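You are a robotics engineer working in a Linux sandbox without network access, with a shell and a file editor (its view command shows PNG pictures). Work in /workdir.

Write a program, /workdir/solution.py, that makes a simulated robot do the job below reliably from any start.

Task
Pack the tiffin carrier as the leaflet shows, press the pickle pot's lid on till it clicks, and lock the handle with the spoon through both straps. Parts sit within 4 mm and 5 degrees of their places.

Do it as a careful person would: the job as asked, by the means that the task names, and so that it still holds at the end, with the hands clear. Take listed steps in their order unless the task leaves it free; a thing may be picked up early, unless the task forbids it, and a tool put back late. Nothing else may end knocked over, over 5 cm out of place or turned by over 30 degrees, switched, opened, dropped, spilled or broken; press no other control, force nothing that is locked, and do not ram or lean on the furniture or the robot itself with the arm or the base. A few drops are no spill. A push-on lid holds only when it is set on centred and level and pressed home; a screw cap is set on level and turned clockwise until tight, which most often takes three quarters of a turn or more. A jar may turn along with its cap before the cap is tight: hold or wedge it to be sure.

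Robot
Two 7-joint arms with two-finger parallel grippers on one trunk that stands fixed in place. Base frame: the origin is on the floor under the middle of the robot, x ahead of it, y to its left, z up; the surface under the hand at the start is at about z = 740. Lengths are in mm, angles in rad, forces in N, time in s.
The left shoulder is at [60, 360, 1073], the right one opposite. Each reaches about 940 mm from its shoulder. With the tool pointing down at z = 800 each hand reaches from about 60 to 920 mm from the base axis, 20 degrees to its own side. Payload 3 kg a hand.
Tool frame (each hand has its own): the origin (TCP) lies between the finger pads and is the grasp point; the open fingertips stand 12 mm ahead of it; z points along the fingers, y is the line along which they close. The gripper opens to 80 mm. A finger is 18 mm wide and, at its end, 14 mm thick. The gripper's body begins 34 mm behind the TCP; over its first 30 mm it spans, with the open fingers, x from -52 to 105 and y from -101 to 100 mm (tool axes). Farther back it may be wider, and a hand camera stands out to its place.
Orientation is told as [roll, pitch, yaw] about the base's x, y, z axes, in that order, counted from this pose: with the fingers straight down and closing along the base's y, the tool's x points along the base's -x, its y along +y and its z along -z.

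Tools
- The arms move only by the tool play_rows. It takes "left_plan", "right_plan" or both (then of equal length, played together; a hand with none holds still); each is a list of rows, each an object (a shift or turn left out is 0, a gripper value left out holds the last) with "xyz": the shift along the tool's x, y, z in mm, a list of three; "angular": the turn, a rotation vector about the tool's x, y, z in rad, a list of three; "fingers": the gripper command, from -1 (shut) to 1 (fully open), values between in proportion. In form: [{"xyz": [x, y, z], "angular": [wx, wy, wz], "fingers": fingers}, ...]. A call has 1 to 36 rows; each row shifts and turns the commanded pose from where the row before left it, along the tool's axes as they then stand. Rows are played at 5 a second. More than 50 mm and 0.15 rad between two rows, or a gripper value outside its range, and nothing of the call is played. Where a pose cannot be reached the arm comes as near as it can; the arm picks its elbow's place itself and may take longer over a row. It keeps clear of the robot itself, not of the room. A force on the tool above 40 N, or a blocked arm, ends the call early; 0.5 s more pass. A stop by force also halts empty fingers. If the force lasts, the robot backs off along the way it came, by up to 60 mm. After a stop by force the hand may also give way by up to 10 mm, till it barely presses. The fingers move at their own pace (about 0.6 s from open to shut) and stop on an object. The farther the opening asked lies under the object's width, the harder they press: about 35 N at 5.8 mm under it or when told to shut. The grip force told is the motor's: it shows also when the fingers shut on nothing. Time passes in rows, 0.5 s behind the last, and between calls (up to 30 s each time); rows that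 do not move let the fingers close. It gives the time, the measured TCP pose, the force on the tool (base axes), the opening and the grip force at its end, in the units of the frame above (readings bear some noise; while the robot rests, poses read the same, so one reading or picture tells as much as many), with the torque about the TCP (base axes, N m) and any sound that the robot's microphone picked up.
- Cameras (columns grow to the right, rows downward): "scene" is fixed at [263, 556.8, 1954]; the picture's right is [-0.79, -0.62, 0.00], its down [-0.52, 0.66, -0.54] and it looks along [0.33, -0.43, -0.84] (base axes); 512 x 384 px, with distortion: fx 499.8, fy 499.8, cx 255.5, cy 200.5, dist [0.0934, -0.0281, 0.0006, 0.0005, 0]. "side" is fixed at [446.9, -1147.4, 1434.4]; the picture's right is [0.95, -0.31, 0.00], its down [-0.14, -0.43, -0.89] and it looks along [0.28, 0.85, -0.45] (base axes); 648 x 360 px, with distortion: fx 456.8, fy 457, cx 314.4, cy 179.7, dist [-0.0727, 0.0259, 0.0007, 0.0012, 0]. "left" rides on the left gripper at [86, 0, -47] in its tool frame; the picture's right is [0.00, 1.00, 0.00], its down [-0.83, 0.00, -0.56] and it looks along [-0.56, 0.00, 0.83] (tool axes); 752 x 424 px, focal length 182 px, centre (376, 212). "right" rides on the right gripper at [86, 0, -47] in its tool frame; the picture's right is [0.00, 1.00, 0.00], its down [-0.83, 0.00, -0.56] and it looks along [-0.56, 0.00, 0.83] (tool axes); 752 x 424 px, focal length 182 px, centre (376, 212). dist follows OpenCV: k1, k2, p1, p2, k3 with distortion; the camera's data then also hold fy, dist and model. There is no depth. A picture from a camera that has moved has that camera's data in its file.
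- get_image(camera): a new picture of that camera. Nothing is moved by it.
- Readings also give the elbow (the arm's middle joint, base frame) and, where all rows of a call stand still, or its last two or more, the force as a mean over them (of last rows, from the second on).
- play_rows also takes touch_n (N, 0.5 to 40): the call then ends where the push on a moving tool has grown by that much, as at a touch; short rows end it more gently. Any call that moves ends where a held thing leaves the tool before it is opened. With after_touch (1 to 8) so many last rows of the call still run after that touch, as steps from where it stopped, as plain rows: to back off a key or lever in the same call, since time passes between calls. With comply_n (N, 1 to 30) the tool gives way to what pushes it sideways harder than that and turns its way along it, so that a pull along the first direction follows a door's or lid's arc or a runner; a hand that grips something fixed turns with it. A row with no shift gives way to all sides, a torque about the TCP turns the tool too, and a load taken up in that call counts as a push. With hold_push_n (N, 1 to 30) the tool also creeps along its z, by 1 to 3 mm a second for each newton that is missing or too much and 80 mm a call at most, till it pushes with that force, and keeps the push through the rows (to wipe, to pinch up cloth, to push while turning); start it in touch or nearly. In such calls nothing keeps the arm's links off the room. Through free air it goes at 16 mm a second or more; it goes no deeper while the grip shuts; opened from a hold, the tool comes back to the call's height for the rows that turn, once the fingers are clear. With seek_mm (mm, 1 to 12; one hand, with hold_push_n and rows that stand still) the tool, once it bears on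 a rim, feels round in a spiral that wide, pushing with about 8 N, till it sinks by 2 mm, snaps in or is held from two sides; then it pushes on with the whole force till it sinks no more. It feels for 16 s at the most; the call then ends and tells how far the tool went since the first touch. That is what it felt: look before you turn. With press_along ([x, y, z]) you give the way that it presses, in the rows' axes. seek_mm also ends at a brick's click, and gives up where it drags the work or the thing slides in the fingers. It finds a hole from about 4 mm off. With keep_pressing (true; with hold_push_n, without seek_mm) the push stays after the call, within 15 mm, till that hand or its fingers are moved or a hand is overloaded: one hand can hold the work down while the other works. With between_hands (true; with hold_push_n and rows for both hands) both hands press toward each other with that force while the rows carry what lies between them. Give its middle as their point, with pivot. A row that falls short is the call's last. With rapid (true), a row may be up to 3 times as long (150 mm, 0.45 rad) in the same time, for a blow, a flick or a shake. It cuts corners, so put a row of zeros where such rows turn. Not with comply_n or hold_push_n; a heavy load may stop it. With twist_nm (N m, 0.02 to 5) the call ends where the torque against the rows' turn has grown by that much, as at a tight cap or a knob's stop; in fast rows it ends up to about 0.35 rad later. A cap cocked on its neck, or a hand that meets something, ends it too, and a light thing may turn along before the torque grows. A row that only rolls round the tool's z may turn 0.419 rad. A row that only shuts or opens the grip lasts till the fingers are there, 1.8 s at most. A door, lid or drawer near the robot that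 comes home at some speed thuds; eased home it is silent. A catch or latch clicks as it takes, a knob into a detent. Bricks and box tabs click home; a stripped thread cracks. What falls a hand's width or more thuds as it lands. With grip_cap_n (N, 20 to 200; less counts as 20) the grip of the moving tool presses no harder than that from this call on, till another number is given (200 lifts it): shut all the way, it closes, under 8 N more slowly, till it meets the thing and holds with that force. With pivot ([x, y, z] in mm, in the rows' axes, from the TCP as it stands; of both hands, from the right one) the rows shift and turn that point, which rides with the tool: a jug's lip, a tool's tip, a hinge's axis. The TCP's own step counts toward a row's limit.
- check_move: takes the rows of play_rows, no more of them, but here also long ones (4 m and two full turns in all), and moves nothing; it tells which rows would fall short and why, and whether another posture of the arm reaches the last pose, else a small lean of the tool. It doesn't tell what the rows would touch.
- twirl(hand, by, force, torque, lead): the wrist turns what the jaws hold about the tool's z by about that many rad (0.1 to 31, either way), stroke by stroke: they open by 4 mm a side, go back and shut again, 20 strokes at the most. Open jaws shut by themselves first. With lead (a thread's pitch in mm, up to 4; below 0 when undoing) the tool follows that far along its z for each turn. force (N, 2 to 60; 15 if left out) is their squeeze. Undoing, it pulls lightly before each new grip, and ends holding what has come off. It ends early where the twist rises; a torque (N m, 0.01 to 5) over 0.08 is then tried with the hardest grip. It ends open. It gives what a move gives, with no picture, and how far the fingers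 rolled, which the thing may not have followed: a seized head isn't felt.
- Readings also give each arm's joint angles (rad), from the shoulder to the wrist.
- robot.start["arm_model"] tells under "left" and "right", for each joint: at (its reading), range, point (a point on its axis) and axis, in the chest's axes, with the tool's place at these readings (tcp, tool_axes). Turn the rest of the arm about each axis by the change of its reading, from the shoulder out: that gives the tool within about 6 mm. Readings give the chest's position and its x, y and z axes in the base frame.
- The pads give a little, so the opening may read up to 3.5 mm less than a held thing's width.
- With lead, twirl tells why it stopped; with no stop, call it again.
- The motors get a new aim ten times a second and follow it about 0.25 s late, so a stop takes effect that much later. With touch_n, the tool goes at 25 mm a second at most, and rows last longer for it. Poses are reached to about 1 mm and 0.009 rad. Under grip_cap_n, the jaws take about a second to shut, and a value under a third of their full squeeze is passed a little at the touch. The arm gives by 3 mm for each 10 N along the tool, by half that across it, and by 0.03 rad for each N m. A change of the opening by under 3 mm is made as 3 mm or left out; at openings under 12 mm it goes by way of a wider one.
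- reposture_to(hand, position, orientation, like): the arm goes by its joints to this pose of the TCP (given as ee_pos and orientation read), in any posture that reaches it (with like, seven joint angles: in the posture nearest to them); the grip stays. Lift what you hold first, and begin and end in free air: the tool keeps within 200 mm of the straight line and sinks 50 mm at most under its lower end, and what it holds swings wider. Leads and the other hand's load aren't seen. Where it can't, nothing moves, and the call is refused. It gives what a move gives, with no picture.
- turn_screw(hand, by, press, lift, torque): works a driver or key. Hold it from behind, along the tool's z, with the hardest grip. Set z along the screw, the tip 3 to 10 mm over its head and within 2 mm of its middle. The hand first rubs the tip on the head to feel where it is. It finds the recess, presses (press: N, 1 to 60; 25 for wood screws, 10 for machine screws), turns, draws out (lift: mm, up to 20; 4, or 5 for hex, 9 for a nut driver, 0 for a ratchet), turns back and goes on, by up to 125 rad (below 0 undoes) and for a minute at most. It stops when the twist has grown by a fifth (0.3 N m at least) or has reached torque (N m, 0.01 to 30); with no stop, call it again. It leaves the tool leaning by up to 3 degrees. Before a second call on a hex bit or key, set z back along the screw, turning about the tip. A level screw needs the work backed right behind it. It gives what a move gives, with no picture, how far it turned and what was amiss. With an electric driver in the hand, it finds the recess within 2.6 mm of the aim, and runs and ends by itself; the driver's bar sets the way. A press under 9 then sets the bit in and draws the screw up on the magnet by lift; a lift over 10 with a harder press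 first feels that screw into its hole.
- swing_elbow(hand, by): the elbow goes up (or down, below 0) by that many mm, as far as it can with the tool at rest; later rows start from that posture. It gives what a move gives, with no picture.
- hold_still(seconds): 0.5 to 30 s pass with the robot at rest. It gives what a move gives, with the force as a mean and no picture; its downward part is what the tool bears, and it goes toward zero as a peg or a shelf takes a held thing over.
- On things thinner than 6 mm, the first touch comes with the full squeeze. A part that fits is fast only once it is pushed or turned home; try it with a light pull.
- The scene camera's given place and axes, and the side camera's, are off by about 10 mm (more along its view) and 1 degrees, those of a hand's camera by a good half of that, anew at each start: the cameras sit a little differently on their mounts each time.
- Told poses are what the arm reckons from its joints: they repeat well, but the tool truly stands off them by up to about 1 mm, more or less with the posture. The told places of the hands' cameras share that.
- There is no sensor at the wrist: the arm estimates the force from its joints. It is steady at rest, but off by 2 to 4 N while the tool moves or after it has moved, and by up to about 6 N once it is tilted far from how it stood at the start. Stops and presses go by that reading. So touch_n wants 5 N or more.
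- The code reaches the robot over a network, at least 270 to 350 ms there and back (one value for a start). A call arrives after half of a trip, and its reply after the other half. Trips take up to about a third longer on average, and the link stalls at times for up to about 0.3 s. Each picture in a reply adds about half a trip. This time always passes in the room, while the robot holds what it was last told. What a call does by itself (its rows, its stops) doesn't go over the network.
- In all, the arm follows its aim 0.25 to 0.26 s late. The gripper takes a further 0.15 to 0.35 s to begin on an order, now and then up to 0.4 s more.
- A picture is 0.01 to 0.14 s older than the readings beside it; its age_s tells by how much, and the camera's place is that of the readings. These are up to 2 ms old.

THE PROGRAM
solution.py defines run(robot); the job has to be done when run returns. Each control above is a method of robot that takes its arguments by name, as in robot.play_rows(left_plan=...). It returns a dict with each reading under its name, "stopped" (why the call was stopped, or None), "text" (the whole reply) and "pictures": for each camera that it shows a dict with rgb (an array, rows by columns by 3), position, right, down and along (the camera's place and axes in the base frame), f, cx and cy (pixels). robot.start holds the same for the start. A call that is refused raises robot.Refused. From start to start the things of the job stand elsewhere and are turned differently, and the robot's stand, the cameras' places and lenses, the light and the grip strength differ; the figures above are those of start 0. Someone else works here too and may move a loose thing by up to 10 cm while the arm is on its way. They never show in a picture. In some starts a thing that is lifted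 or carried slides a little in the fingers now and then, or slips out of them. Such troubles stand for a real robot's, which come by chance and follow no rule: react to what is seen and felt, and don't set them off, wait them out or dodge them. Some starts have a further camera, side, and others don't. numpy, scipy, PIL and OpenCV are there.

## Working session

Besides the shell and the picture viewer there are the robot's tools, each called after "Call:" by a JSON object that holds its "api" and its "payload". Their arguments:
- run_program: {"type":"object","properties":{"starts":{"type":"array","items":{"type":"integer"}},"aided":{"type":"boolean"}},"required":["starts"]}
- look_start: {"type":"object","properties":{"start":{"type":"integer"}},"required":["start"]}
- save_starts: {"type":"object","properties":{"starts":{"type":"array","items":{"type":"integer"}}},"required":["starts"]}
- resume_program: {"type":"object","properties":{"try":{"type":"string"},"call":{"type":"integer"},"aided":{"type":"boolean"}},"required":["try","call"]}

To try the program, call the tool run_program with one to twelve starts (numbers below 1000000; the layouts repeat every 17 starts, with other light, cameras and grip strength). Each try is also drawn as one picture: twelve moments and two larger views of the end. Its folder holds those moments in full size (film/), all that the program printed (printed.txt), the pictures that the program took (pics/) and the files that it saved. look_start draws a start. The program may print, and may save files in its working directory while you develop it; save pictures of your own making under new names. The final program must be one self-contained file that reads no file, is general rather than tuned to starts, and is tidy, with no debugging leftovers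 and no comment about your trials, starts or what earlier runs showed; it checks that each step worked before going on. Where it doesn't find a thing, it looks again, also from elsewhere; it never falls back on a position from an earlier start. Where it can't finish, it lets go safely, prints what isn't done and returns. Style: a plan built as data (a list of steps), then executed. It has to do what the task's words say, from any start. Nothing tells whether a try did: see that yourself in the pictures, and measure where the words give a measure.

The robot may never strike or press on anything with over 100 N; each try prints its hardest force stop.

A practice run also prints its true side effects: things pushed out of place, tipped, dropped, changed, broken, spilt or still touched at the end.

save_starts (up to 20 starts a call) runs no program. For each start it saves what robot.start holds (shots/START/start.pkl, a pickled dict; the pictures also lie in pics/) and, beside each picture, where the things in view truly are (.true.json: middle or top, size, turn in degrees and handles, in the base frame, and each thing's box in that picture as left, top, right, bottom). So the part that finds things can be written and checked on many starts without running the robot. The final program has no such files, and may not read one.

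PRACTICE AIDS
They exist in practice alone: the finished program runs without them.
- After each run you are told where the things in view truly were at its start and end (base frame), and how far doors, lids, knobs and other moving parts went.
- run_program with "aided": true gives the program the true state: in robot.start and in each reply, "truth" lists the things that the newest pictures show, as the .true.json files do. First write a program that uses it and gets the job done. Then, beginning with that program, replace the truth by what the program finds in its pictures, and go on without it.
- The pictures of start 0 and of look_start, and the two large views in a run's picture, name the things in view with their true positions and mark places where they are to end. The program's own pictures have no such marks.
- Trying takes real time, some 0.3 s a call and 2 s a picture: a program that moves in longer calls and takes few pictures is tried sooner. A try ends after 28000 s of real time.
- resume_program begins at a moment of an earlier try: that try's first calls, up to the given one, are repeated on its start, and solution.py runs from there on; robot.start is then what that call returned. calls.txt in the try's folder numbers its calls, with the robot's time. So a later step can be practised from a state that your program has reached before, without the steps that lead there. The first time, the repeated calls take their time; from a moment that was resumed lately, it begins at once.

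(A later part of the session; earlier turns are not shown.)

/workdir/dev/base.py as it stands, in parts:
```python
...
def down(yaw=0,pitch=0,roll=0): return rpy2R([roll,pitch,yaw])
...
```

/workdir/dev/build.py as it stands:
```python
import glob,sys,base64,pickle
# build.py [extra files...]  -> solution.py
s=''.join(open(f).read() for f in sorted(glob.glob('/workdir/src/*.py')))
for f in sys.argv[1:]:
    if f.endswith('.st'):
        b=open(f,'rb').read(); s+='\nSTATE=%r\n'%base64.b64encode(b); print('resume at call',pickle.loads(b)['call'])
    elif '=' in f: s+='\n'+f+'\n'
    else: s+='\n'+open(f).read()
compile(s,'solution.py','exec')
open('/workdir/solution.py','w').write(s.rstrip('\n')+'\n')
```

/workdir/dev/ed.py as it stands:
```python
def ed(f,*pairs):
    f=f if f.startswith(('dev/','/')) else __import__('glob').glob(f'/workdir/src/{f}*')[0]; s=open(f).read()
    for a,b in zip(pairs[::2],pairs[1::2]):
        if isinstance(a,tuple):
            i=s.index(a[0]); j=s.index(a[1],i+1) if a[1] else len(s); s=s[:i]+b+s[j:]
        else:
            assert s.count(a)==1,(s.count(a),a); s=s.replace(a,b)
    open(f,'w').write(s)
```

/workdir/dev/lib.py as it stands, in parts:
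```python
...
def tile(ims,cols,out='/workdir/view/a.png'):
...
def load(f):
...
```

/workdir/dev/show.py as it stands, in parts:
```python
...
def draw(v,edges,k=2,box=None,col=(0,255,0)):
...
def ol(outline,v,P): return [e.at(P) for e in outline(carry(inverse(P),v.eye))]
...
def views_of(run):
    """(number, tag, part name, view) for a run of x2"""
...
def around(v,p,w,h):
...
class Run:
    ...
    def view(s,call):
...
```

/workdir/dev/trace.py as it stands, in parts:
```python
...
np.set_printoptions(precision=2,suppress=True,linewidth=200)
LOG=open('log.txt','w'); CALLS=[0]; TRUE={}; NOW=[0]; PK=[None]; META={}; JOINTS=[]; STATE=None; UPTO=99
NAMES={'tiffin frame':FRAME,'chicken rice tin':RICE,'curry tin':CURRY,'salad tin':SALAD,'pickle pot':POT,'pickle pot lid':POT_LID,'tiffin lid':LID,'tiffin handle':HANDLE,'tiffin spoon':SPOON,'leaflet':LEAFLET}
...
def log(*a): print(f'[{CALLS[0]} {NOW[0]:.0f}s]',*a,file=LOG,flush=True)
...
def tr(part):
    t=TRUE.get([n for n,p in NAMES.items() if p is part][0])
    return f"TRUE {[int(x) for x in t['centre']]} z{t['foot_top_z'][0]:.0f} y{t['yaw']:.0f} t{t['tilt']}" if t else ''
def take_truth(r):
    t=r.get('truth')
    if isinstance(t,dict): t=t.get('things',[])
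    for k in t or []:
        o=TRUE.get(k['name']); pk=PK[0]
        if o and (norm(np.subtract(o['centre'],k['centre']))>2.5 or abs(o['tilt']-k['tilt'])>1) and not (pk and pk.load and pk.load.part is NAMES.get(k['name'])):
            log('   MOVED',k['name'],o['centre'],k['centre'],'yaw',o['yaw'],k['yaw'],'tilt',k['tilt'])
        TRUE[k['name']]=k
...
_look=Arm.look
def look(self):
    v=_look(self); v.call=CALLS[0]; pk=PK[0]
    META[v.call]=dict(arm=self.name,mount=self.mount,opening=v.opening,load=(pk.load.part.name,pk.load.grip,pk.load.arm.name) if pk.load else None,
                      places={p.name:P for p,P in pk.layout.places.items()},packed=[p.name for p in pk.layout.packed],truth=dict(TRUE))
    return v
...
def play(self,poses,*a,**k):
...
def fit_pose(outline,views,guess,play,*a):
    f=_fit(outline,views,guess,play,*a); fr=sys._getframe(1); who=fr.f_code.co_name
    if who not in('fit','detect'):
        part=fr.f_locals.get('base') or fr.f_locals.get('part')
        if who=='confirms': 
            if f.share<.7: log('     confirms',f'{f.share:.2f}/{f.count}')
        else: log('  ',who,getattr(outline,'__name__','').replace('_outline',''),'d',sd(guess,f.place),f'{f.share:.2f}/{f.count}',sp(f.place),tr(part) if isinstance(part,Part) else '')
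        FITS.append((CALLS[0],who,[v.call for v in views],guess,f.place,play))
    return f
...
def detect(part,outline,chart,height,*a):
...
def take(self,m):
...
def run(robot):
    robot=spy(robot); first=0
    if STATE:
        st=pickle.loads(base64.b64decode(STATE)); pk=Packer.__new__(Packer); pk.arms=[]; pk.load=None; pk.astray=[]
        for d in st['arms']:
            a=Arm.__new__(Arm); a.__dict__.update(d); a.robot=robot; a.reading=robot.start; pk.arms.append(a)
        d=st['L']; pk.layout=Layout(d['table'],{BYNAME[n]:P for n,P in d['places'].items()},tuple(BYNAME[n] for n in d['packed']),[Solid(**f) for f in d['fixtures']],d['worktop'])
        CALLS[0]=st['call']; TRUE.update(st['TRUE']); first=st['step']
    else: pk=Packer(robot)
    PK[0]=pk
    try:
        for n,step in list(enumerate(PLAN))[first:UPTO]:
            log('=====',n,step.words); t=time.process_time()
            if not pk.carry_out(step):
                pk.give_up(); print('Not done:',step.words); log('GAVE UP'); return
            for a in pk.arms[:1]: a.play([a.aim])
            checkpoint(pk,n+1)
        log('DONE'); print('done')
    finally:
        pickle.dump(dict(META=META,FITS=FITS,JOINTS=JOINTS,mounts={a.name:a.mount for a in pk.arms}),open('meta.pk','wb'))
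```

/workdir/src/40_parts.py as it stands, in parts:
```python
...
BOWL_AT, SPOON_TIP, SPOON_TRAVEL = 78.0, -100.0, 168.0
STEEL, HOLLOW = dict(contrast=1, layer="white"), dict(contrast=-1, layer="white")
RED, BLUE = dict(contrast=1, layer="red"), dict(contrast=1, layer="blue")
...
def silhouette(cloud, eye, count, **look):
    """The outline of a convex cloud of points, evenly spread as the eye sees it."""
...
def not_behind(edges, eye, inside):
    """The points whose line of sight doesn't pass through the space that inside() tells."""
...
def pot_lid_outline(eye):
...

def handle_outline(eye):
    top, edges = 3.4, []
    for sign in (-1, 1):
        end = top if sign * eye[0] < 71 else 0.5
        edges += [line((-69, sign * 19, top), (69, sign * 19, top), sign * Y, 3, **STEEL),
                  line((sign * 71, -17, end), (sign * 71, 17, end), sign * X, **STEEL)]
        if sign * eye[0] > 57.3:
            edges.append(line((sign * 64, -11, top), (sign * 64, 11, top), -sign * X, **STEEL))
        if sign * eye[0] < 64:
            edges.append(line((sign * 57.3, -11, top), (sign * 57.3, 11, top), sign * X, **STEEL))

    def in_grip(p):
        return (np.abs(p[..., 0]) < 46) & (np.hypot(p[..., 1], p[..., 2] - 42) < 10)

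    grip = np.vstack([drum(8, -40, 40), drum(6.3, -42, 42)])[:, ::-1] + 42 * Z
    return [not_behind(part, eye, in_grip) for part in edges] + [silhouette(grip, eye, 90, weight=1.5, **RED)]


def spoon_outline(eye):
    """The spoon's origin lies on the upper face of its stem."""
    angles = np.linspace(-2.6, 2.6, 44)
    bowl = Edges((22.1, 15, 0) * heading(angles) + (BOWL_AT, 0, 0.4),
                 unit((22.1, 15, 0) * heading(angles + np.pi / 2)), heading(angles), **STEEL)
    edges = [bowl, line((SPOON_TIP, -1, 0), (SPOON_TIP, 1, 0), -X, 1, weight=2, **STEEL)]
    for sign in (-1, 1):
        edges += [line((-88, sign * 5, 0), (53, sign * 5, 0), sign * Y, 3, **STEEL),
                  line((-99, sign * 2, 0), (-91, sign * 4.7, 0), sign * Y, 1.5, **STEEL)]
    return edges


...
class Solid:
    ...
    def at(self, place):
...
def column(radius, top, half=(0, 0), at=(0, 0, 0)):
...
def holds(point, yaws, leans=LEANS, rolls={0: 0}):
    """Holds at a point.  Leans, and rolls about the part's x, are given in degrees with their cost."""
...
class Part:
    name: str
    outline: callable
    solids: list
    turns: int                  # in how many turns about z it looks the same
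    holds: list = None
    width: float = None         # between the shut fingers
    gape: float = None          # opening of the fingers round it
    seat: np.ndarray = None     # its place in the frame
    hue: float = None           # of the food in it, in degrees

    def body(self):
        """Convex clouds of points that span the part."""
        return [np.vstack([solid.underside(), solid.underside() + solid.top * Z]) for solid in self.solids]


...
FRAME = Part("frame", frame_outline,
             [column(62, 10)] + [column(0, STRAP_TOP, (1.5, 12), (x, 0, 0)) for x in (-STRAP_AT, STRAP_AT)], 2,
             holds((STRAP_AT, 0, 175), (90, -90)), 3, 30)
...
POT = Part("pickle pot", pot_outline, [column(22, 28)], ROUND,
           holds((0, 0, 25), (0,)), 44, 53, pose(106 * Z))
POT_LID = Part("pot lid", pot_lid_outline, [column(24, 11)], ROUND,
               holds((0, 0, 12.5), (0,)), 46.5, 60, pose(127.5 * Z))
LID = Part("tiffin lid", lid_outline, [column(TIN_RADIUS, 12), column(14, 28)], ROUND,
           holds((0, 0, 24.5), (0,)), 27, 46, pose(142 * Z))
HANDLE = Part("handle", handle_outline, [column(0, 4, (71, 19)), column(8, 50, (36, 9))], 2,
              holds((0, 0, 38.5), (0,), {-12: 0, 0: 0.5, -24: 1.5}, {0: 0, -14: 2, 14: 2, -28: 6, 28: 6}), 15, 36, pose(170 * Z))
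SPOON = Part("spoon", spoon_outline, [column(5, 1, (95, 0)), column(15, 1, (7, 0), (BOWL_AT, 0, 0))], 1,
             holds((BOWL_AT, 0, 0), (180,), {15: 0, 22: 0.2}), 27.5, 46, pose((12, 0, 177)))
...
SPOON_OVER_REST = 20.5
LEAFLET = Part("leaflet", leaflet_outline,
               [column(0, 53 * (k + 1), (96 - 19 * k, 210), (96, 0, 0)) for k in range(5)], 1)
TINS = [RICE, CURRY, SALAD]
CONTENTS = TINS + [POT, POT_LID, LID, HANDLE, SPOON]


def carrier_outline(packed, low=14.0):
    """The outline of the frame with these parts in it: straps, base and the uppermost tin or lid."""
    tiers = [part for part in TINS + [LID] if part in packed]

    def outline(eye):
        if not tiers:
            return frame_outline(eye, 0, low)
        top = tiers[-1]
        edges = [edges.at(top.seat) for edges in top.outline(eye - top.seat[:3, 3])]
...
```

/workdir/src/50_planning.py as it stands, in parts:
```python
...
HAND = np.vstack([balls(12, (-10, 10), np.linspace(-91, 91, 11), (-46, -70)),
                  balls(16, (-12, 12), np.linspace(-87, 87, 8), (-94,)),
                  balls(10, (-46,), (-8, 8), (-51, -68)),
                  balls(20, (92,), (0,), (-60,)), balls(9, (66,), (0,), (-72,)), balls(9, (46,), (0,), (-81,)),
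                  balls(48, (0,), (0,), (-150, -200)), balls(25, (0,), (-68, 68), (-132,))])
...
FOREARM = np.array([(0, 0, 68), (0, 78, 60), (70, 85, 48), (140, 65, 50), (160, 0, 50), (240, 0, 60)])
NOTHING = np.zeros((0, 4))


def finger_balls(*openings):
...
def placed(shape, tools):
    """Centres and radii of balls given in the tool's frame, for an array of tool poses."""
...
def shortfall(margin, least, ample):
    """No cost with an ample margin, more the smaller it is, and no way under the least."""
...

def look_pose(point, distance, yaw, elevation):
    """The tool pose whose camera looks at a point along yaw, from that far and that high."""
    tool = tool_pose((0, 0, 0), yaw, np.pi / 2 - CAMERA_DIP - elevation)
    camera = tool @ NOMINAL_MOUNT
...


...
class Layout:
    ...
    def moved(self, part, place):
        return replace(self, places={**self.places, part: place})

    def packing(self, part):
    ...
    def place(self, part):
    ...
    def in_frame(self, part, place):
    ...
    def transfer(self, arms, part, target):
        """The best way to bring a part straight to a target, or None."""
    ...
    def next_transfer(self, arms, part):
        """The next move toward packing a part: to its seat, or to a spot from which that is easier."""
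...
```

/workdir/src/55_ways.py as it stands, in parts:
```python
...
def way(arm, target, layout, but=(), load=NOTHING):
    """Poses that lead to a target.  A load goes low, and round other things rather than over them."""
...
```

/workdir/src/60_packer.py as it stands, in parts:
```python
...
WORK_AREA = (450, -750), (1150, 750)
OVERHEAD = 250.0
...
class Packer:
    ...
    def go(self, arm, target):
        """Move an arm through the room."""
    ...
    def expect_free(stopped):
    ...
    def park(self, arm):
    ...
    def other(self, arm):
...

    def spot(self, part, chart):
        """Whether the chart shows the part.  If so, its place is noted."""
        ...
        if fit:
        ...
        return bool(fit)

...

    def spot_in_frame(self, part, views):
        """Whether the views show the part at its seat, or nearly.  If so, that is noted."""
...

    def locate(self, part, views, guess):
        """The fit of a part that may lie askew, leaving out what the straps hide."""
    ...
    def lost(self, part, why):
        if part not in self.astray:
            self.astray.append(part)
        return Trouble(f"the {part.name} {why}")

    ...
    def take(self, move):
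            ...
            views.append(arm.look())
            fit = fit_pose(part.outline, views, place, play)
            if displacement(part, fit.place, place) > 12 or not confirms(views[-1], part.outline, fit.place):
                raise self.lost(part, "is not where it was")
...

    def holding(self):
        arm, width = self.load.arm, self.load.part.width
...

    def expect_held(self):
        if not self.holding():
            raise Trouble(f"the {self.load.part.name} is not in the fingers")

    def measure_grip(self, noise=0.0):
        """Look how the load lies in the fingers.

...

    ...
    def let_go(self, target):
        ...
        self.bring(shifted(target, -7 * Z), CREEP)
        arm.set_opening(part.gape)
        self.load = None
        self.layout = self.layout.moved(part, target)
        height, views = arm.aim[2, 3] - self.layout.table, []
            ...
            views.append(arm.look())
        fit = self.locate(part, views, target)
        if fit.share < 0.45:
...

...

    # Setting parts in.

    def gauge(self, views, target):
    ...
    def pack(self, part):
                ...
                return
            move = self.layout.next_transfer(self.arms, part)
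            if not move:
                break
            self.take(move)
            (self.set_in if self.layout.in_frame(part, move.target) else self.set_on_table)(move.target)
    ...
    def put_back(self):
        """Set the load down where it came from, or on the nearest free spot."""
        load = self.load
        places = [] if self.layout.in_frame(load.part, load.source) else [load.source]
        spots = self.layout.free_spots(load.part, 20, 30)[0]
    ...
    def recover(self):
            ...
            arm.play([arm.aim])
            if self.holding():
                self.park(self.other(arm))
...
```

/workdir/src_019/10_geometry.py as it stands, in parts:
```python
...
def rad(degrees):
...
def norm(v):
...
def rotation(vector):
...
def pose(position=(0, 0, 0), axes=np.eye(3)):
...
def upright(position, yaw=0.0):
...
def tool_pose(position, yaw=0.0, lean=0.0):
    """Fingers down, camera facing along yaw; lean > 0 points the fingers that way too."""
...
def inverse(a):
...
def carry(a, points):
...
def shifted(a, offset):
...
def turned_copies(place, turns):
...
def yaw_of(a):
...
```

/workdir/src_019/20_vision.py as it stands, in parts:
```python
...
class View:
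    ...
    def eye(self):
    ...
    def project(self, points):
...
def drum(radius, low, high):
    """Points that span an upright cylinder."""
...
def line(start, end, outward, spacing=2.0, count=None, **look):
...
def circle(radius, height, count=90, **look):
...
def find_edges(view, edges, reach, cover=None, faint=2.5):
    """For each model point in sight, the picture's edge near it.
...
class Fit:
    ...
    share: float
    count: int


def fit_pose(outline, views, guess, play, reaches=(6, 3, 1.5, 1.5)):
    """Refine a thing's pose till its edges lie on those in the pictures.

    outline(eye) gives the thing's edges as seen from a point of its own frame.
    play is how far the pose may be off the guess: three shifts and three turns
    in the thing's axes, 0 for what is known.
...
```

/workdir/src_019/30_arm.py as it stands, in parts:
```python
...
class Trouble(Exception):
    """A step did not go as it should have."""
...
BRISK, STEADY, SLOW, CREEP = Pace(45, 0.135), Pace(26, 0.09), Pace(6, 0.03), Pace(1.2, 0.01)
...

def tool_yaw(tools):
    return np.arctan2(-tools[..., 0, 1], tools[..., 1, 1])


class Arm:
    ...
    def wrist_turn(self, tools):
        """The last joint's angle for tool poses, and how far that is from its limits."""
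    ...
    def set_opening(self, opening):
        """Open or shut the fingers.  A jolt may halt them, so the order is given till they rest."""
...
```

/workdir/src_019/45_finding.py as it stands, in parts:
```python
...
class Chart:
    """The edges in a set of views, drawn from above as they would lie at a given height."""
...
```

View /workdir/view/a.png

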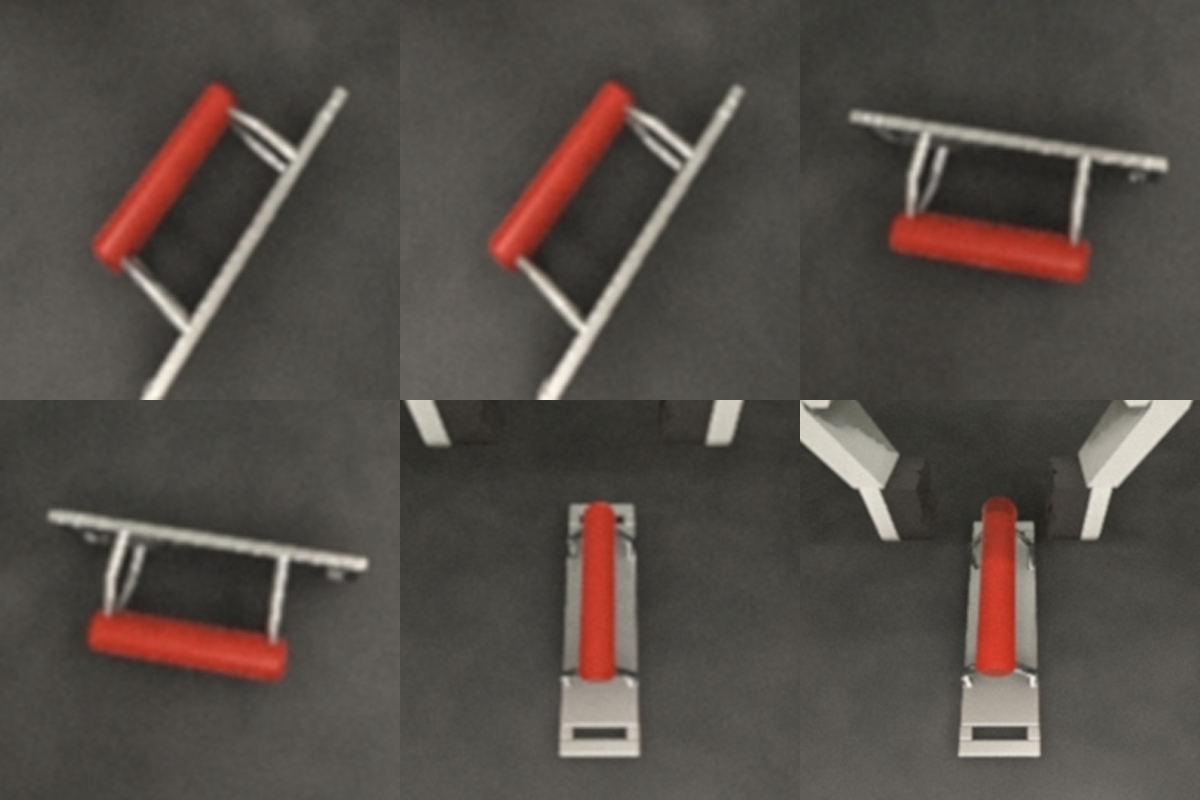

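```bash
cd /workdir; cat > /tmp/e.py <<'EOF'
exec(open('dev/ed.py').read())
ed('30',
'''def tool_yaw(tools):
    return np.arctan2(-tools[..., 0, 1], tools[..., 1, 1])
''','''def tool_yaw(tool):
    """The yaw that a tool would have if it were turned to point down by the shortest way."""
    return np.arctan2(-tool[1, 0] - tool[0, 1], tool[1, 1] - tool[0, 0])


def pointing_down(tool):
    return tool_pose(tool[:3, 3], tool_yaw(tool))


def drawn_back(tool, distance):
    return tool @ pose(-distance * Z)
''',
'''    def look(self):''','''    def grips(self, width):
        return 0.5 * width < self.opening < width + 4 and self.squeeze > 8

    def look(self):''')
ed('20','''    count: int

''','''    count: int

    @property
    def merit(self):
        """The confirmed edges less the others."""
        return self.count * (2 - 1 / max(self.share, 0.01))

''')
ed('40',
'''def handle_outline(eye):''','''def pot_lid_inside_outline(eye):
    return pot_lid_outline(eye) + [circle(20.8, 11, 72, contrast=-1, layer="blue")]


def grip_outline(eye):
    return silhouette(np.vstack([drum(8, -40, 40), drum(6.3, -42, 42)])[:, ::-1] + 42 * Z, eye, 90, weight=1.5, **RED)


def handle_outline(eye):''',
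('    grip = np.vstack([drum(8','\n\ndef spoon_outline'),
'''    return [not_behind(part, eye, in_grip) for part in edges] + [grip_outline(eye)]


def handle_side_outline(eye):
    """The handle on its side: the plate's narrow upper face and the grip."""
    edges = [grip_outline(carry(inverse(ON_SIDE), eye))]
    for sign in (-1, 1):
        face = 1.7 + 1.7 * sign
        edges += [line((-69, -19, face), (69, -19, face), sign * Z, 3, **STEEL),
                  line((sign * 71, -19, 1), (sign * 71, -19, 2.4), sign * X, 1, weight=2, **STEEL)]
    return [part.at(ON_SIDE) for part in edges]
''',
'STEEL, HOLLOW =','ON_SIDE = pose((0, -25, 19.2), rotation(rad(-93) * X))\nSTEEL, HOLLOW =',
'''    hue: float = None           # of the food in it, in degrees
''','''    hue: float = None           # of the food in it, in degrees
    lying: np.ndarray = None    # if it has fallen over: the pose of its upright form in this one
''',
'''holds((0, 0, 38.5), (0,), {-12: 0, 0: 0.5, -24: 1.5}, {0: 0, -14: 2, 14: 2, -28: 6, 28: 6}), 15, 36, pose(170 * Z))''',
'''holds((0, 0, 38.5), (0,), {-12: 0, 0: 0.5, -24: 1.5}, {0: 0, -14: 2, 14: 2, -28: 6, 28: 6}),
              15, 36, pose(170 * Z))''',
'''CONTENTS = TINS + [POT, POT_LID, LID, HANDLE, SPOON]
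''','''CONTENTS = TINS + [POT, POT_LID, LID, HANDLE, SPOON]
FALLEN = [replace(POT_LID, outline=pot_lid_inside_outline, lying=pose(11 * Z, rotation(np.pi * X))),
          Part(HANDLE.name, handle_side_outline, [column(0, 38, (71, 2), (0, -23, 0)), column(0, 36, (42, 25))], 1,
               holds((54, -23.3, 32), (180,), {0: 0, 12: 2, -12: 3})
               + holds((-54, -23.3, 32), (0,), {0: 0, 12: 2, -12: 3}), 3.4, 26, lying=ON_SIDE)]


def forms(part):
    """A part standing upright, and then the ways in which it may lie after a fall."""
    return [form for form in [FRAME, LEAFLET] + CONTENTS + FALLEN if form.name == part.name]
''')
ed('50',
'''        return replace(self, places={**self.places, part: place})
''','''        others = {other: at for other, at in self.places.items() if other not in forms(part)}
        return replace(self, places={**others, part: place})

    def form_of(self, part):
        """The form in which a part lies, or None if it has not been seen yet."""
        return next((form for form in forms(part) if form in self.places), None)
''',
'''def look_pose(''','''def meeting(load, taker):
    """The tool poses in which a fallen part passes from one hand to the other, and the new hold."""
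    part, grip = forms(load.part)[0], inverse(load.part.lying) @ load.grip
    places = np.vstack([turned_copies(upright(MEETING, rad(taker.side * yaw)) @ pose(axes=rotation(np.pi / 2 * Y)), 36)
                        for yaw in (90, 60, 120)])

    def strain(arm, tools):
        turn, turn_left = arm.wrist_turn(tools)
        return shortfall(turn_left, 1, 2) + 0.1 * turn ** 2 + 8 * (1 + tools[:, 2, 2]) ** 2

    def hand(part, tool):
        centres, radii = placed(np.vstack([HAND, finger_balls(part.gape, part.width)]), tool[None])
        return centres[0], radii

    (others, other_radii), options = hand(load.part, grip), []
    for hold in part.holds:
        for taken in turned_copies(np.eye(4), part.turns) @ hold.grip:
            centres, radii = hand(part, taken)
            room = (norm(centres[:, None] - others) - radii[:, None] - other_radii).min()
            cost = (hold.cost + shortfall(room, 4, 30) + strain(load.arm, places @ grip)
                    + strain(taker, places @ taken))
            options.append((cost.min(), places[cost.argmin()] @ grip, places[cost.argmin()] @ taken, hold))
    cost, *best = min(options, key=lambda option: option[0])
    if not np.isfinite(cost):
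        raise Trouble(f"the other hand cannot get at the {part.name}")
    return best


def look_pose(''',
'NOTHING = np.zeros((0, 4))\n','NOTHING = np.zeros((0, 4))\nMEETING = (620, 0, 1080)\n')
ed('60',
('    def spot(self, part, chart):','    def spot_in_frame'),
'''    def spot(self, part, chart, fallen=False):
        """Whether the chart shows the part, upright or perhaps fallen over.  If so, its place is noted."""
        found = []
        for form in forms(part) if fallen else [part]:
            height = self.layout.table + SPOON_OVER_REST * (form is SPOON)
            fit = detect(form, self.outline(form), chart, height)
            if fit:
                found.append((fit.merit, form, upright((*fit.place[:2, 3], height), yaw_of(fit.place))))
        if found:
            self.layout = self.layout.moved(*max(found, key=lambda find: find[0])[1:])
        return bool(found)

    def search(self, part):
        """Look for a part round where it was last, then from other places all over the table."""
        if self.layout.form_of(part):
            last = self.layout.places[self.layout.form_of(part)][:2, 3]
            views = self.views_of(*last)
            if self.spot(part, Chart(views, last - 230, last + 230), True) or self.spot_in_frame(part, views):
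                return
        for x in (720, 860):
            views = [view for y in (450, 150, -150, -450) for view in self.views_of(x, y)]
            if self.spot(part, Chart(views, *WORK_AREA), True):
                return
        raise Trouble(f"the {part.name} is not to be seen")

''',
'''        if part not in self.astray:
            self.astray.append(part)
''','''        if forms(part)[0] not in self.astray:
            self.astray.append(forms(part)[0])
''',
'''            fit = fit_pose(part.outline, views, place, play)
            if displacement''','''            fits = {form: fit_pose(form.outline, views, place, play) for form in forms(part)}
            form, fit = max(fits.items(), key=lambda item: item[1].merit)
            if form is not part and fit.share > 0.6:
                self.layout = self.layout.moved(form, place)
                raise Trouble(f"the {part.name} lies the other way up")
            fit = fits[part]
            if displacement''',
('    def holding(self):','    def measure_grip'),
'''    def expect_held(self):
        if not self.load.arm.grips(self.load.part.width):
            raise Trouble(f"the {self.load.part.name} is not in the fingers")

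''',
('''        arm.set_opening(part.gape)
        self.load = None
        self.layout = self.layout.moved(part, target)''','        fit = self.locate(part, views, target)'),
'''        down, self.load = arm.aim, None
        self.layout = self.layout.moved(part, target)
        for attempt in range(3):
            if attempt:     # it may cling to a finger
                arm.move(down, pace=SLOW, touch_n=6.5)
                arm.set_opening(0)
            arm.set_opening(part.gape)
            self.expect_free(arm.move(shifted(down, 14 * Z), pace=SLOW))
            views = [arm.look()]
            fit = self.locate(part, views, target)
            if fit.share > 0.4 and fit.place[2, 3] < target[2, 3] + 8:
                break
        height = down[2, 3] - self.layout.table
        for rise in (40, max(75, OVERHEAD - height) if self.layout.in_frame(part, target) else 75):
            self.rise(arm, height + rise)
            views.append(arm.look())
''',
'''    # Setting parts in.
''','''    # Turning a fallen part over.

    def hand_over(self):
        """Pass the load through the air to the other hand, which takes it the right way up."""
        giver, part = self.load.arm, forms(self.load.part)[0]
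        taker = self.other(giver)
        giving, taking, hold = meeting(self.load, taker)
        taker.play([taker.aim], part.gape)
        try:
            for arm, tool in ((giver, giving), (taker, taking)):
                self.go(arm, pointing_down(drawn_back(tool, 170)))
                self.expect_free(arm.move(drawn_back(tool, 170), drawn_back(tool, 30), pace=STEADY))
                self.expect_free(arm.move(tool, pace=SLOW, touch_n=10))
            taker.set_opening(0)
            if not taker.grips(part.width):
                raise Trouble(f"the {taker.name} hand has missed the {part.name}")
            self.layout = self.layout.moved(part, self.load.source)
            self.load = replace(self.load, part=part, arm=taker, hold=hold, grip=hold.grip, source=None)
        finally:
            self.part_hands()

    def part_hands(self):
        """Open the empty hand, draw both hands back and point them down."""
        arms = [self.other(self.load.arm), self.load.arm]
        arms[0].set_opening(max(arms[0].opening + 14, 26))
        for distance in (50, 120):
            for arm in arms:
                self.expect_free(arm.move(drawn_back(arm.aim, distance), pace=STEADY))
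        for arm in arms:
            self.expect_free(arm.move(pointing_down(arm.aim), pace=STEADY))
        self.park(arms[0])

    def stand_up(self, part):
        """See to it that a part stands upright."""
        form = self.layout.form_of(part)
        if form is not part:
            move = self.layout.transfer(self.arms, form, self.layout.places[form])
            if not move:
                raise Trouble(f"no arm can get at the fallen {part.name}")
            self.take(move)
            self.hand_over()
            self.measure_grip()
            self.put_back()

    # Setting parts in.
''',
'''            move = self.layout.next_transfer(self.arms, part)
            if not move:
                break
''','''            self.stand_up(part)
            move = self.layout.next_transfer(self.arms, part)
            if not move:
                break
''',
'places = [] if self.layout.in_frame','places = [] if load.source is None or self.layout.in_frame',
'            if self.holding():','            if arm.grips(part.width):',
'                self.astray.append(part)\n                arm','                self.astray.append(forms(part)[0])\n                arm')
ed('dev/trace.py',"    t=TRUE.get([n for n,p in NAMES.items() if p is part][0])","    t=TRUE.get([n for n,p in NAMES.items() if p.name==part.name][0])",
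"pk.load.part is NAMES.get(k['name'])","forms(pk.load.part)[0] is NAMES.get(k['name'])",
"if who not in('fit','detect'):","if who not in('fit','detect'):\n        if who=='<dictcomp>': who='take'; fr=fr.f_back")
EOF
python3 /tmp/e.py; python3 --version; cat > /tmp/s.py <<'EOF'
exec(open('/workdir/dev/show.py').read())
r=Run('020_start24'); ims=[]
for c in (245,247,249,217,219,221):
    v=r.view(c); t=v.meta['truth']['pickle pot lid']['centre']; P=upright((*t[:2],740))
    f=fit_pose(pot_lid_outline,[v],P,(3,3,1,0,0,0)); P=f.place
    out=[]
    for rr in (20,20.5,21,21.5):
        e=circle(rr,11,72,contrast=-1,layer='blue').at(P); seen,uv,n,tr=find_edges(v,e,2)
        out.append((np.median(np.sum((uv-v.project(e.points[seen]))*n,1)[tr>.3]).round(2),(tr>.35).mean().round(2)))
    print(c,out,[round(fit_pose(p.outline,[v],P,(6,6,2,0,0,0)).merit) for p in forms(POT_LID)])
# all upright takes
for d in sorted(glob.glob('/workdir/runs/0[12][90]*')):
    r=Run(d.split('/')[-1]+'/../'+d.split('/')[-1][:-1]) if 0 else Run(d.split('/')[-1]+'/')
    L=open(d+'/log.txt').read(); cs=[int(x) for x in re.findall(r'\[(\d+) \d+s\] +take pot_lid',L)][:3]; o=[]
    for k in range(len(cs)):
        g=r.fit(cs[k],'take')[3]; vs=[r.view(c) for c in cs[:k+1]]
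        o.append([round(fit_pose(p.outline,vs,g,(6,6,2,0,0,0)).merit) for p in forms(POT_LID)])
    print(d[-11:],o)
r=Run('018_start5'); t=np.array([810,-316.])
for cs in ([318,320,322],[378,380,382]):
    vs=[r.view(c) for c in cs]; t0=time.time(); ch=Chart(vs,t-230,t+230)
    for p in forms(HANDLE):
        f=detect(p,p.outline,ch,740); print(f and (f.place[:3,3],np.degrees(yaw_of(f.place)),f.share,f.count),time.time()-t0)
tile([draw(v,ol(p.outline,v,f.place),4,around(v,f.place[:3,3],110,110)) for v in vs],3)
EOF
python3 /tmp/s.py
```

```text
Python 3.13.15
245 [(np.float64(0.58), np.float64(1.0)), (np.float64(0.05), np.float64(1.0)), (np.float64(-0.48), np.float64(1.0)), (np.float64(-0.97), np.float64(0.97))] [63, 93]
247 [(np.float64(1.25), np.float64(0.68)), (np.float64(0.65), np.float64(0.75)), (np.float64(-0.04), np.float64(0.72)), (np.float64(-0.79), np.float64(0.74))] [69, 75]
249 [(np.float64(1.3), np.float64(0.08)), (np.float64(1.38), np.float64(0.26)), (np.float64(0.47), np.float64(0.32)), (np.float64(-0.66), np.float64(0.31))] [66, 12]
217 [(np.float64(-0.96), np.float64(0.19)), (np.float64(-1.2), np.float64(0.19)), (np.float64(-1.44), np.float64(0.18)), (np.float64(-1.5), np.float64(0.18))] [69, -1]
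219 [(np.float64(-1.68), np.float64(0.0)), (np.float64(-1.91), np.float64(0.0)), (np.float64(-2.08), np.float64(0.0)), (np.float64(-2.22), np.float64(0.0))] [69, -3]
221 [(np.float64(2.15), np.float64(0.01)), (np.float64(2.11), np.float64(0.04)), (np.float64(1.9), np.float64(0.04)), (np.float64(1.7), np.float64(0.07))] [-65, -114]Traceback (most recent call last):
  File "/tmp/s.py", line 13, in <module>
    r=Run(d.split('/')[-1]+'/../'+d.split('/')[-1][:-1]) if 0 else Run(d.split('/')[-1]+'/')
                                                                   ~~~^^^^^^^^^^^^^^^^^^^^^^
  File "<string>", line 33, in __init__
NotADirectoryError: [Errno 20] Not a directory: '/workdir/runs/010_start0/16_h.pkl/meta.pk'
```

```bash
cd /workdir; cat > /tmp/s.py <<'EOF'
exec(open('/workdir/dev/show.py').read())
r=Run('020_start24'); ims=[]
L=open(r.dir+'/log.txt').read(); cs=[int(x) for x in re.findall(r'\[(\d+) \d+s\] +take pot_lid',L)]
for c in cs[:15]:
    v=r.view(c); P=r.fit(c,'take')[4]
    out=[]
    for layer in ('blue','grey'):
        e=circle(20.8,11,72,contrast=-1,layer=layer).at(P); seen,uv,n,tr=find_edges(v,e,1.5)
        ok=(tr>.35)&(np.abs(np.sum((uv-v.project(e.points[seen]))*n,1))<.8)
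        out.append((float(ok.mean().round(2)),float(np.median(tr).round(2))))
    print(c,int(norm(v.eye-P[:3,3])),v.meta['truth']['pickle pot lid']['tilt'],out)
r=Run('018_start5'); t=np.array([810,-316.])
for cs in ([318,320,322],[378,380,382]):
    vs=[r.view(c) for c in cs]; t0=time.time(); ch=Chart(vs,t-230,t+230)
    for p in forms(HANDLE):
        f=detect(p,p.outline,ch,740); print(f and (f.place[:3,3],np.degrees(yaw_of(f.place)),f.share,f.count),time.time()-t0)
tile([draw(v,ol(p.outline,v,f.place),4,around(v,f.place[:3,3],110,110)) for v in vs],3)
EOF
python3 /tmp/s.py
```

```text
200 186 0 [(0.0, 0.0), (0.01, 0.0)]
202 131 0 [(0.0, 0.0), (0.03, 0.0)]
204 99 0 [(0.0, 0.0), (0.03, 0.0)]
224 208 180 [(0.61, 0.4399999976158142), (0.96, 0.7099999785423279)]
226 146 180 [(0.54, 0.41999998688697815), (0.96, 0.6600000262260437)]
228 106 180 [(0.32, 0.0), (0.47, 0.5699999928474426)]
245 184 180 [(0.64, 0.5099999904632568), (0.82, 0.7799999713897705)]
247 129 180 [(0.47, 0.4300000071525574), (0.74, 0.7300000190734863)]
249 100 180 [(0.11, 0.0), (0.53, 0.699999988079071)]
279 185 180 [(0.35, 0.5099999904632568), (0.54, 0.7400000095367432)]
281 128 180 [(0.53, 0.4399999976158142), (0.6, 0.699999988079071)]
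283 99 180 [(0.1, 0.0), (0.5, 0.6299999952316284)]
314 198 180 [(0.1, 0.23999999463558197), (0.46, 0.6299999952316284)]
316 141 180 [(0.07, 0.0), (0.36, 0.550000011920929)]
318 107 180 [(0.0, 0.0), (0.54, 0.4699999988079071)]
None 1.6584312915802002
(array([ 809.637, -315.325,  741.203]), np.float64(24.69591746925486), 0.8094233473980309, 438) 4.775665521621704
None 1.6647734642028809
(array([ 809.599, -315.199,  741.301]), np.float64(24.67727045650418), 0.8241912798874824, 450) 4.694218635559082
```

View /workdir/view/a.png

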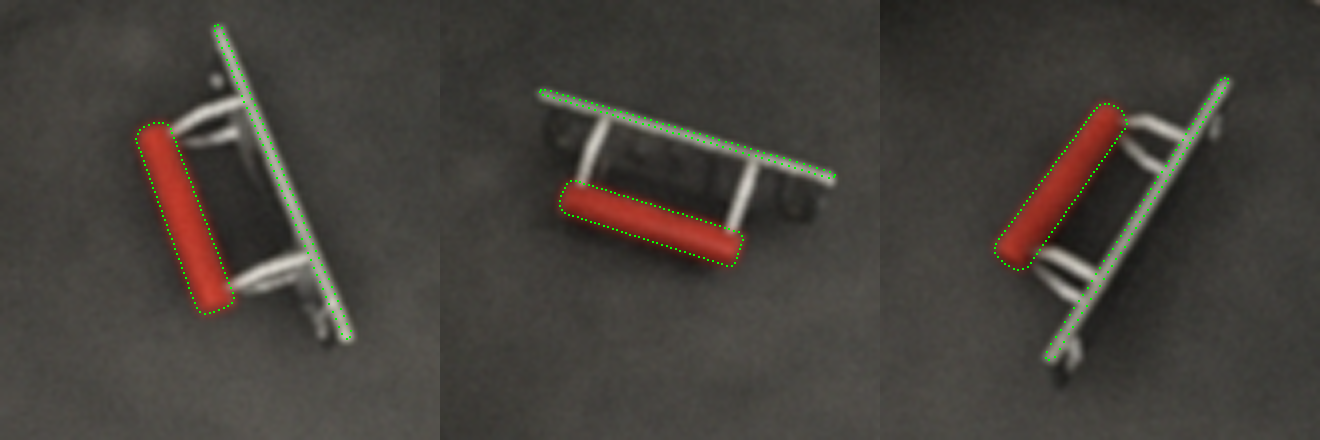

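```bash
cd /workdir; cat > /tmp/e.py <<'EOF'
exec(open('dev/ed.py').read())
ed('40','circle(20.8, 11, 72, contrast=-1, layer="blue")','circle(20.8, 11, 72, contrast=-1, layer="grey")')
ed('20','''        """The confirmed edges less the others."""
        return self.count * (2 - 1 / max(self.share, 0.01))''','''        """The number of confirmed edges, less a part of the others."""
        return self.count * (1.3 - 0.3 / max(self.share, 0.01))''')
ed('dev/trace.py','''    PK[0]=pk
    try:
''','''    PK[0]=pk
    try:
        if AT:
            CALLS[0]=AT
            for a in pk.arms: a.aim=a.tool
        if PRE: exec(PRE,globals(),dict(pk=pk))
''','STATE=None;','STATE=None; AT=0; PRE=None;',
"BYNAME[n]:P for n,P in d['places'].items()","BYNAME[n]:P for n,P in d['places'].items()")
EOF
python3 /tmp/e.py; python3 dev/build.py dev/trace.py runs/020_start24/state_6.st AT=209 UPTO=8 'PRE="pk.layout=pk.layout.moved(POT_LID,upright((803,121,740))); pk.astray=[POT_LID]; pk.arms[0].set_opening(60); pk.recover()"'
```

```text
resume at call 197
```

Call:
{"api": "resume_program", "payload": {"try": "020_start24", "call": 209, "aided": true}}

```text
start 24: the program ran to its end; ended at 832 s after 254 calls; force stops 0; side effects: none; picture: runs/021_start24/film.png
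truly, at the start (base frame, mm): tiffin frame middle [730.0, 1.0, 837.0], turned -57.0 degrees; chicken rice tin middle [658.0, 214.0, 766.0], turned -37.0 degrees; curry tin middle [790.0, -207.0, 766.0], turned 178.0 degrees; salad tin middle [919.0, 189.0, 766.0], turned -147.0 degrees; pickle pot middle [846.0, 370.0, 754.0], turned 6.0 degrees; tiffin lid middle [653.0, -184.0, 754.0], turned 3.0 degrees; tiffin handle middle [639.0, -367.0, 765.0], turned 53.0 degrees; tiffin spoon middle [584.0, -2.0, 759.0], turned -79.0 degrees; pickle pot lid middle [709.0, 347.0, 746.0], turned 91.0 degrees; spoon rest middle [584.0, -2.0, 749.0], turned -79.0 degrees
truly, at the end (base frame, mm): tiffin frame middle [707.0, 26.0, 837.0], turned -110.0 degrees; chicken rice tin middle [707.0, 26.0, 770.0], turned -126.0 degrees; curry tin middle [707.0, 27.0, 816.0], turned -133.0 degrees; salad tin middle [707.0, 27.0, 862.0], turned -96.0 degrees; pickle pot middle [707.0, 28.0, 860.0], turned -64.0 degrees; tiffin lid middle [653.0, -184.0, 754.0], turned 3.0 degrees; tiffin handle middle [639.0, -367.0, 765.0], turned 53.0 degrees; tiffin spoon middle [584.0, -2.0, 759.0], turned -79.0 degrees; pickle pot lid middle [707.0, 28.0, 872.0], turned 159.0 degrees; spoon rest middle [584.0, -2.0, 749.0], turned -79.0 degrees; leaflet middle [1010.0, -138.0, 873.0], turned -101.0 degrees
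Trying to lay the pot's lid on the pot: a move ended early (fell short).
Trying to lay the pot's lid on the pot: a move ended early (fell short).
Trying to lay the pot's lid on the pot: a move ended early (fell short).
Trying to lay the pot's lid on the pot: a move ended early (stopped in row 15 (left hand): the held thing left the tool; the commanded pose is now the measured one).
done
```

```bash
cd /workdir; grep -v -E "take pot_lid d|gauge|confirms" runs/021_start24/log.txt | cut -c1-420 | head -50
```

```text
[210 371s]    MOVED pickle pot lid [709.0, 347.0, 746.0] [806.0, 91.0, 746.0] yaw 91.0 -86.0 tilt 180
[220 386s]  detect pot lid [806.1  90.5 741.2] y0.0 t0.0 0.65/134 TRUE [806, 91, 746] z740 y-86 t180
[220 386s]  detect pot lid [806.   90.6 740.3] y0.0 t0.0 0.69/292 TRUE [806, 91, 746] z740 y-86 t180
[220 386s] ===== 6 lay the pot's lid on the pot
[220 386s] TAKE pot lid left lean -36.0 cost 21.1 to [806.   90.6 740. ] y90.0 t0.0
[223 391s]    take pot_lid_inside d [-0.4  0.   1.5] [0. 0. 0.] 1.00/140 [805.9  90.3 741.5] y90.0 t0.0 TRUE [806, 91, 746] z740 y-86 t180
[225 393s]    take pot_lid_inside d [0.2 0.  1.3] [0. 0. 0.] 0.97/272 [805.9  90.4 741.3] y90.0 t0.0 TRUE [806, 91, 746] z740 y-86 t180
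[227 397s]    take pot_lid_inside d [-0.1  0.   1. ] [0. 0. 0.] 0.85/359 [805.9  90.4 741. ] y90.0 t0.0 TRUE [806, 91, 746] z740 y-86 t180
[231 402s]    held [ 0.3 -0.  -1.3] [ 0.2 -0.1 -0. ] 0.70/71 disp1.4 o46.4 at [806.   89.2 754. ] y90.2 t0.1 TRUE [807, 91, 757] z752 y-85 t180
[235 421s]    LIMIT left [1.386, 0.243, -0.997, 2.349, -0.555, -0.552, -0.223]
[236 423s]    LIMIT left [1.269, 0.353, -0.901, 2.246, -0.599, -0.572, -0.122]
[238 429s]    SHORT right want [ 646.7  -30.6 1089.3] y-115.3 t108.2 is [ 739.4 -123.1 1132.4] y-88.6 t158.9 spare 34.95394506392586 (np.float64(-0.8970402311829597), np.float64(2.75095976881704)) [0.22, 0.962, 0.045, 0.421, 0.3, 1.934, -1.299] []
[238 429s] TROUBLE a move ended early (fell short)
[241 432s]    SHORT right want [ 752. -136. 1179.] y-88.6 t158.9 is [ 739.5 -124.5 1134. ] y-88.6 t158.9 spare -26.87170044452853 (np.float64(-1.2404368450714147), np.float64(2.407563154928585)) [0.218, 0.969, 0.044, 0.403, 0.3, 1.944, -1.297] []
[241 432s] TROUBLE a move ended early (fell short)
[242 433s]    LIMIT left [1.267, 0.353, -0.899, 2.246, -0.599, -0.572, -0.124]
[246 448s]    held [-0.8  0.  -0.4] [ 0.4 -1.3 -0. ] 0.63/65 disp1.5 o46.1 at [806.1  90.8 754.6] y80.0 t0.1 TRUE [807, 91, 759] z752 y-90 t178
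[248 454s]    STOP stopped in row 10 (left hand): the force on the tool changed by as muc [806.1, 91.4, 755.7] [419.1, -450.1, 1080.8]
[252 458s]    locate pot_lid_inside d [ 0.1 -0.   0.9] [ 0.5 -0.3  0. ] 0.89/124 [806.   90.5 740.9] y80.0 t0.6 TRUE [807, 91, 746] z740 y-90 t180
[256 462s]    locate pot_lid_inside d [ 0.2 -0.1  0.9] [ 1.4 -0.7  0. ] 0.92/388 [806.   90.6 740.9] y80.0 t1.6 TRUE [807, 91, 746] z740 y-90 t180
[258 466s] TAKE pot lid left lean -36.0 cost 21.3 to [806.   90.6 740. ] y90.0 t0.0
[261 469s]    take pot_lid_inside d [-0.2 -0.2  1.7] [0. 0. 0.] 1.00/140 [806.3  90.4 741.7] y90.0 t0.0 TRUE [807, 91, 746] z740 y-90 t180
[263 471s]    take pot_lid_inside d [0.1 0.  0.9] [0. 0. 0.] 0.97/273 [806.2  90.4 740.9] y90.0 t0.0 TRUE [807, 91, 746] z740 y-90 t180
[265 474s]    take pot_lid_inside d [-0.1  0.   0.9] [0. 0. 0.] 0.87/367 [806.2  90.3 740.9] y90.0 t0.0 TRUE [807, 91, 746] z740 y-90 t180
[269 479s]    held [-0.1 -0.  -1.2] [ 0.1 -0.2 -0. ] 0.68/70 disp1.3 o47.2 at [805.9  89.9 755. ] y90.2 t0.2 TRUE [807, 91, 758] z752 y-90 t180
[273 498s]    LIMIT left [0.332, 0.138, 0.213, 2.388, -0.094, -0.478, -0.775]
[274 500s]    LIMIT left [0.361, 0.232, 0.199, 2.299, -0.054, -0.482, -0.82]
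[276 505s]    SHORT right want [ 646.7  -30.6 1089.3] y-115.3 t108.2 is [ 741.2 -122.4 1133.3] y-87.9 t161.2 spare 34.95394506392586 (np.float64(-0.8970402311829597), np.float64(2.75095976881704)) [0.197, 0.955, 0.176, 0.431, 0.154, 1.915, -1.283] []
[276 505s] TROUBLE a move ended early (fell short)
[279 509s]    SHORT right want [ 752.8 -133.6 1180.6] y-87.9 t161.2 is [ 740.8 -123.8 1134.8] y-87.9 t161.2 spare -27.097702065814815 (np.float64(-1.252650498604239), np.float64(2.395349501395761)) [0.19, 0.934, 0.185, 0.468, 0.148, 1.902, -1.285] []
[279 509s] TROUBLE a move ended early (fell short)
[280 510s]    LIMIT left [0.361, 0.23, 0.199, 2.3, -0.054, -0.48, -0.82]
[284 525s]    held [-0.7 -0.1 -7.1] [ 0.1 -6.6  0. ] 0.67/76 disp9.9 o45.4 at [805.7  90.6 754.4] y80.1 t0.2 TRUE [806, 90, 753] z746 y-114 t178
[286 531s]    STOP stopped in row 10 (left hand): the force on the tool changed by as muc [807.0, 93.1, 761.2] [418.2, -449.0, 1082.3]
[290 535s]    locate pot_lid_inside d [ 0.  -0.8  1.3] [ 0.6 -0.7  0. ] 0.96/135 [807.   90.2 741.3] y80.0 t0.9 TRUE [807, 91, 746] z740 y-115 t180
[294 539s]    locate pot_lid_inside d [ 0.1 -0.7  1.6] [0.7 0.6 0. ] 0.95/400 [806.9  90.3 741.6] y80.0 t0.9 TRUE [807, 91, 746] z740 y-115 t180
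[296 543s] TAKE pot lid left lean -36.0 cost 22.1 to [806.9  90.3 740. ] y90.0 t0.0
[299 546s]    take pot_lid_inside d [0.1 0.1 1.6] [0. 0. 0.] 1.00/140 [806.8  90.4 741.6] y90.0 t0.0 TRUE [807, 91, 746] z740 y-115 t180
[301 548s]    take pot_lid_inside d [ 0.1 -0.2  1.1] [0. 0. 0.] 0.95/267 [807.   90.5 741.1] y90.0 t0.0 TRUE [807, 91, 746] z740 y-115 t180
[303 552s]    take pot_lid_inside d [-0.1 -0.1  1. ] [0. 0. 0.] 0.83/350 [807.   90.4 741. ] y90.0 t0.0 TRUE [807, 91, 746] z740 y-115 t180
[307 557s]    held [-0.2  0.1 -1.3] [-0.1 -0.2  0. ] 0.72/73 disp1.4 o46.4 at [807.4  90.5 754.4] y89.8 t0.3 TRUE [808, 92, 758] z752 y-115 t180
[314 584s]    SHORT right want [ 646.7  -30.6 1089.3] y-115.3 t108.2 is [ 740.4 -122.  1133.1] y-88.4 t160.8 spare 34.95394506392586 (np.float64(-0.8970402311829597), np.float64(2.75095976881704)) [0.192, 0.918, 0.168, 0.501, 0.168, 1.888, -1.281] []
[314 584s] TROUBLE a move ended early (fell short)
[317 587s]    SHORT right want [ 752.2 -133.4 1180.3] y-88.4 t160.8 is [ 740.1 -123.7 1134.5] y-88.4 t160.8 spare -27.337739494441053 (np.float64(-1.2435510565501582), np.float64(2.4044489434498417)) [0.19, 0.92, 0.169, 0.492, 0.168, 1.895, -1.281] []
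[317 587s] TROUBLE a move ended early (fell short)
[322 604s]    held [ 0.2 -0.1 -0.3] [-0.1 -0.5  0. ] 0.69/72 disp0.6 o46.4 at [806.4  90.6 753.4] y90.2 t0.2 TRUE [807, 92, 758] z752 y-114 t180
[324 608s]    STOP stopped in row 9 (left hand): the force on the tool changed by as much [807.9, 91.0, 755.1] [419.4, -450.0, 1081.3]
[328 613s]    locate pot_lid_inside d [ 0.7 -0.5  0.8] [-0.  -1.5 -0. ] 0.81/114 [807.5  91.  740.8] y90.0 t1.5 TRUE [808, 92, 746] z740 y-114 t180
[332 616s]    locate pot_lid_inside d [ 0.9 -0.6  0.8] [ 0.3 -2.1  0. ] 0.91/383 [807.7  91.3 740.8] y90.0 t2.1 TRUE [808, 92, 746] z740 y-114 t180
[334 620s] TAKE pot lid left lean -36.0 cost 21.0 to [807.7  91.3 740. ] y90.0 t0.0
```

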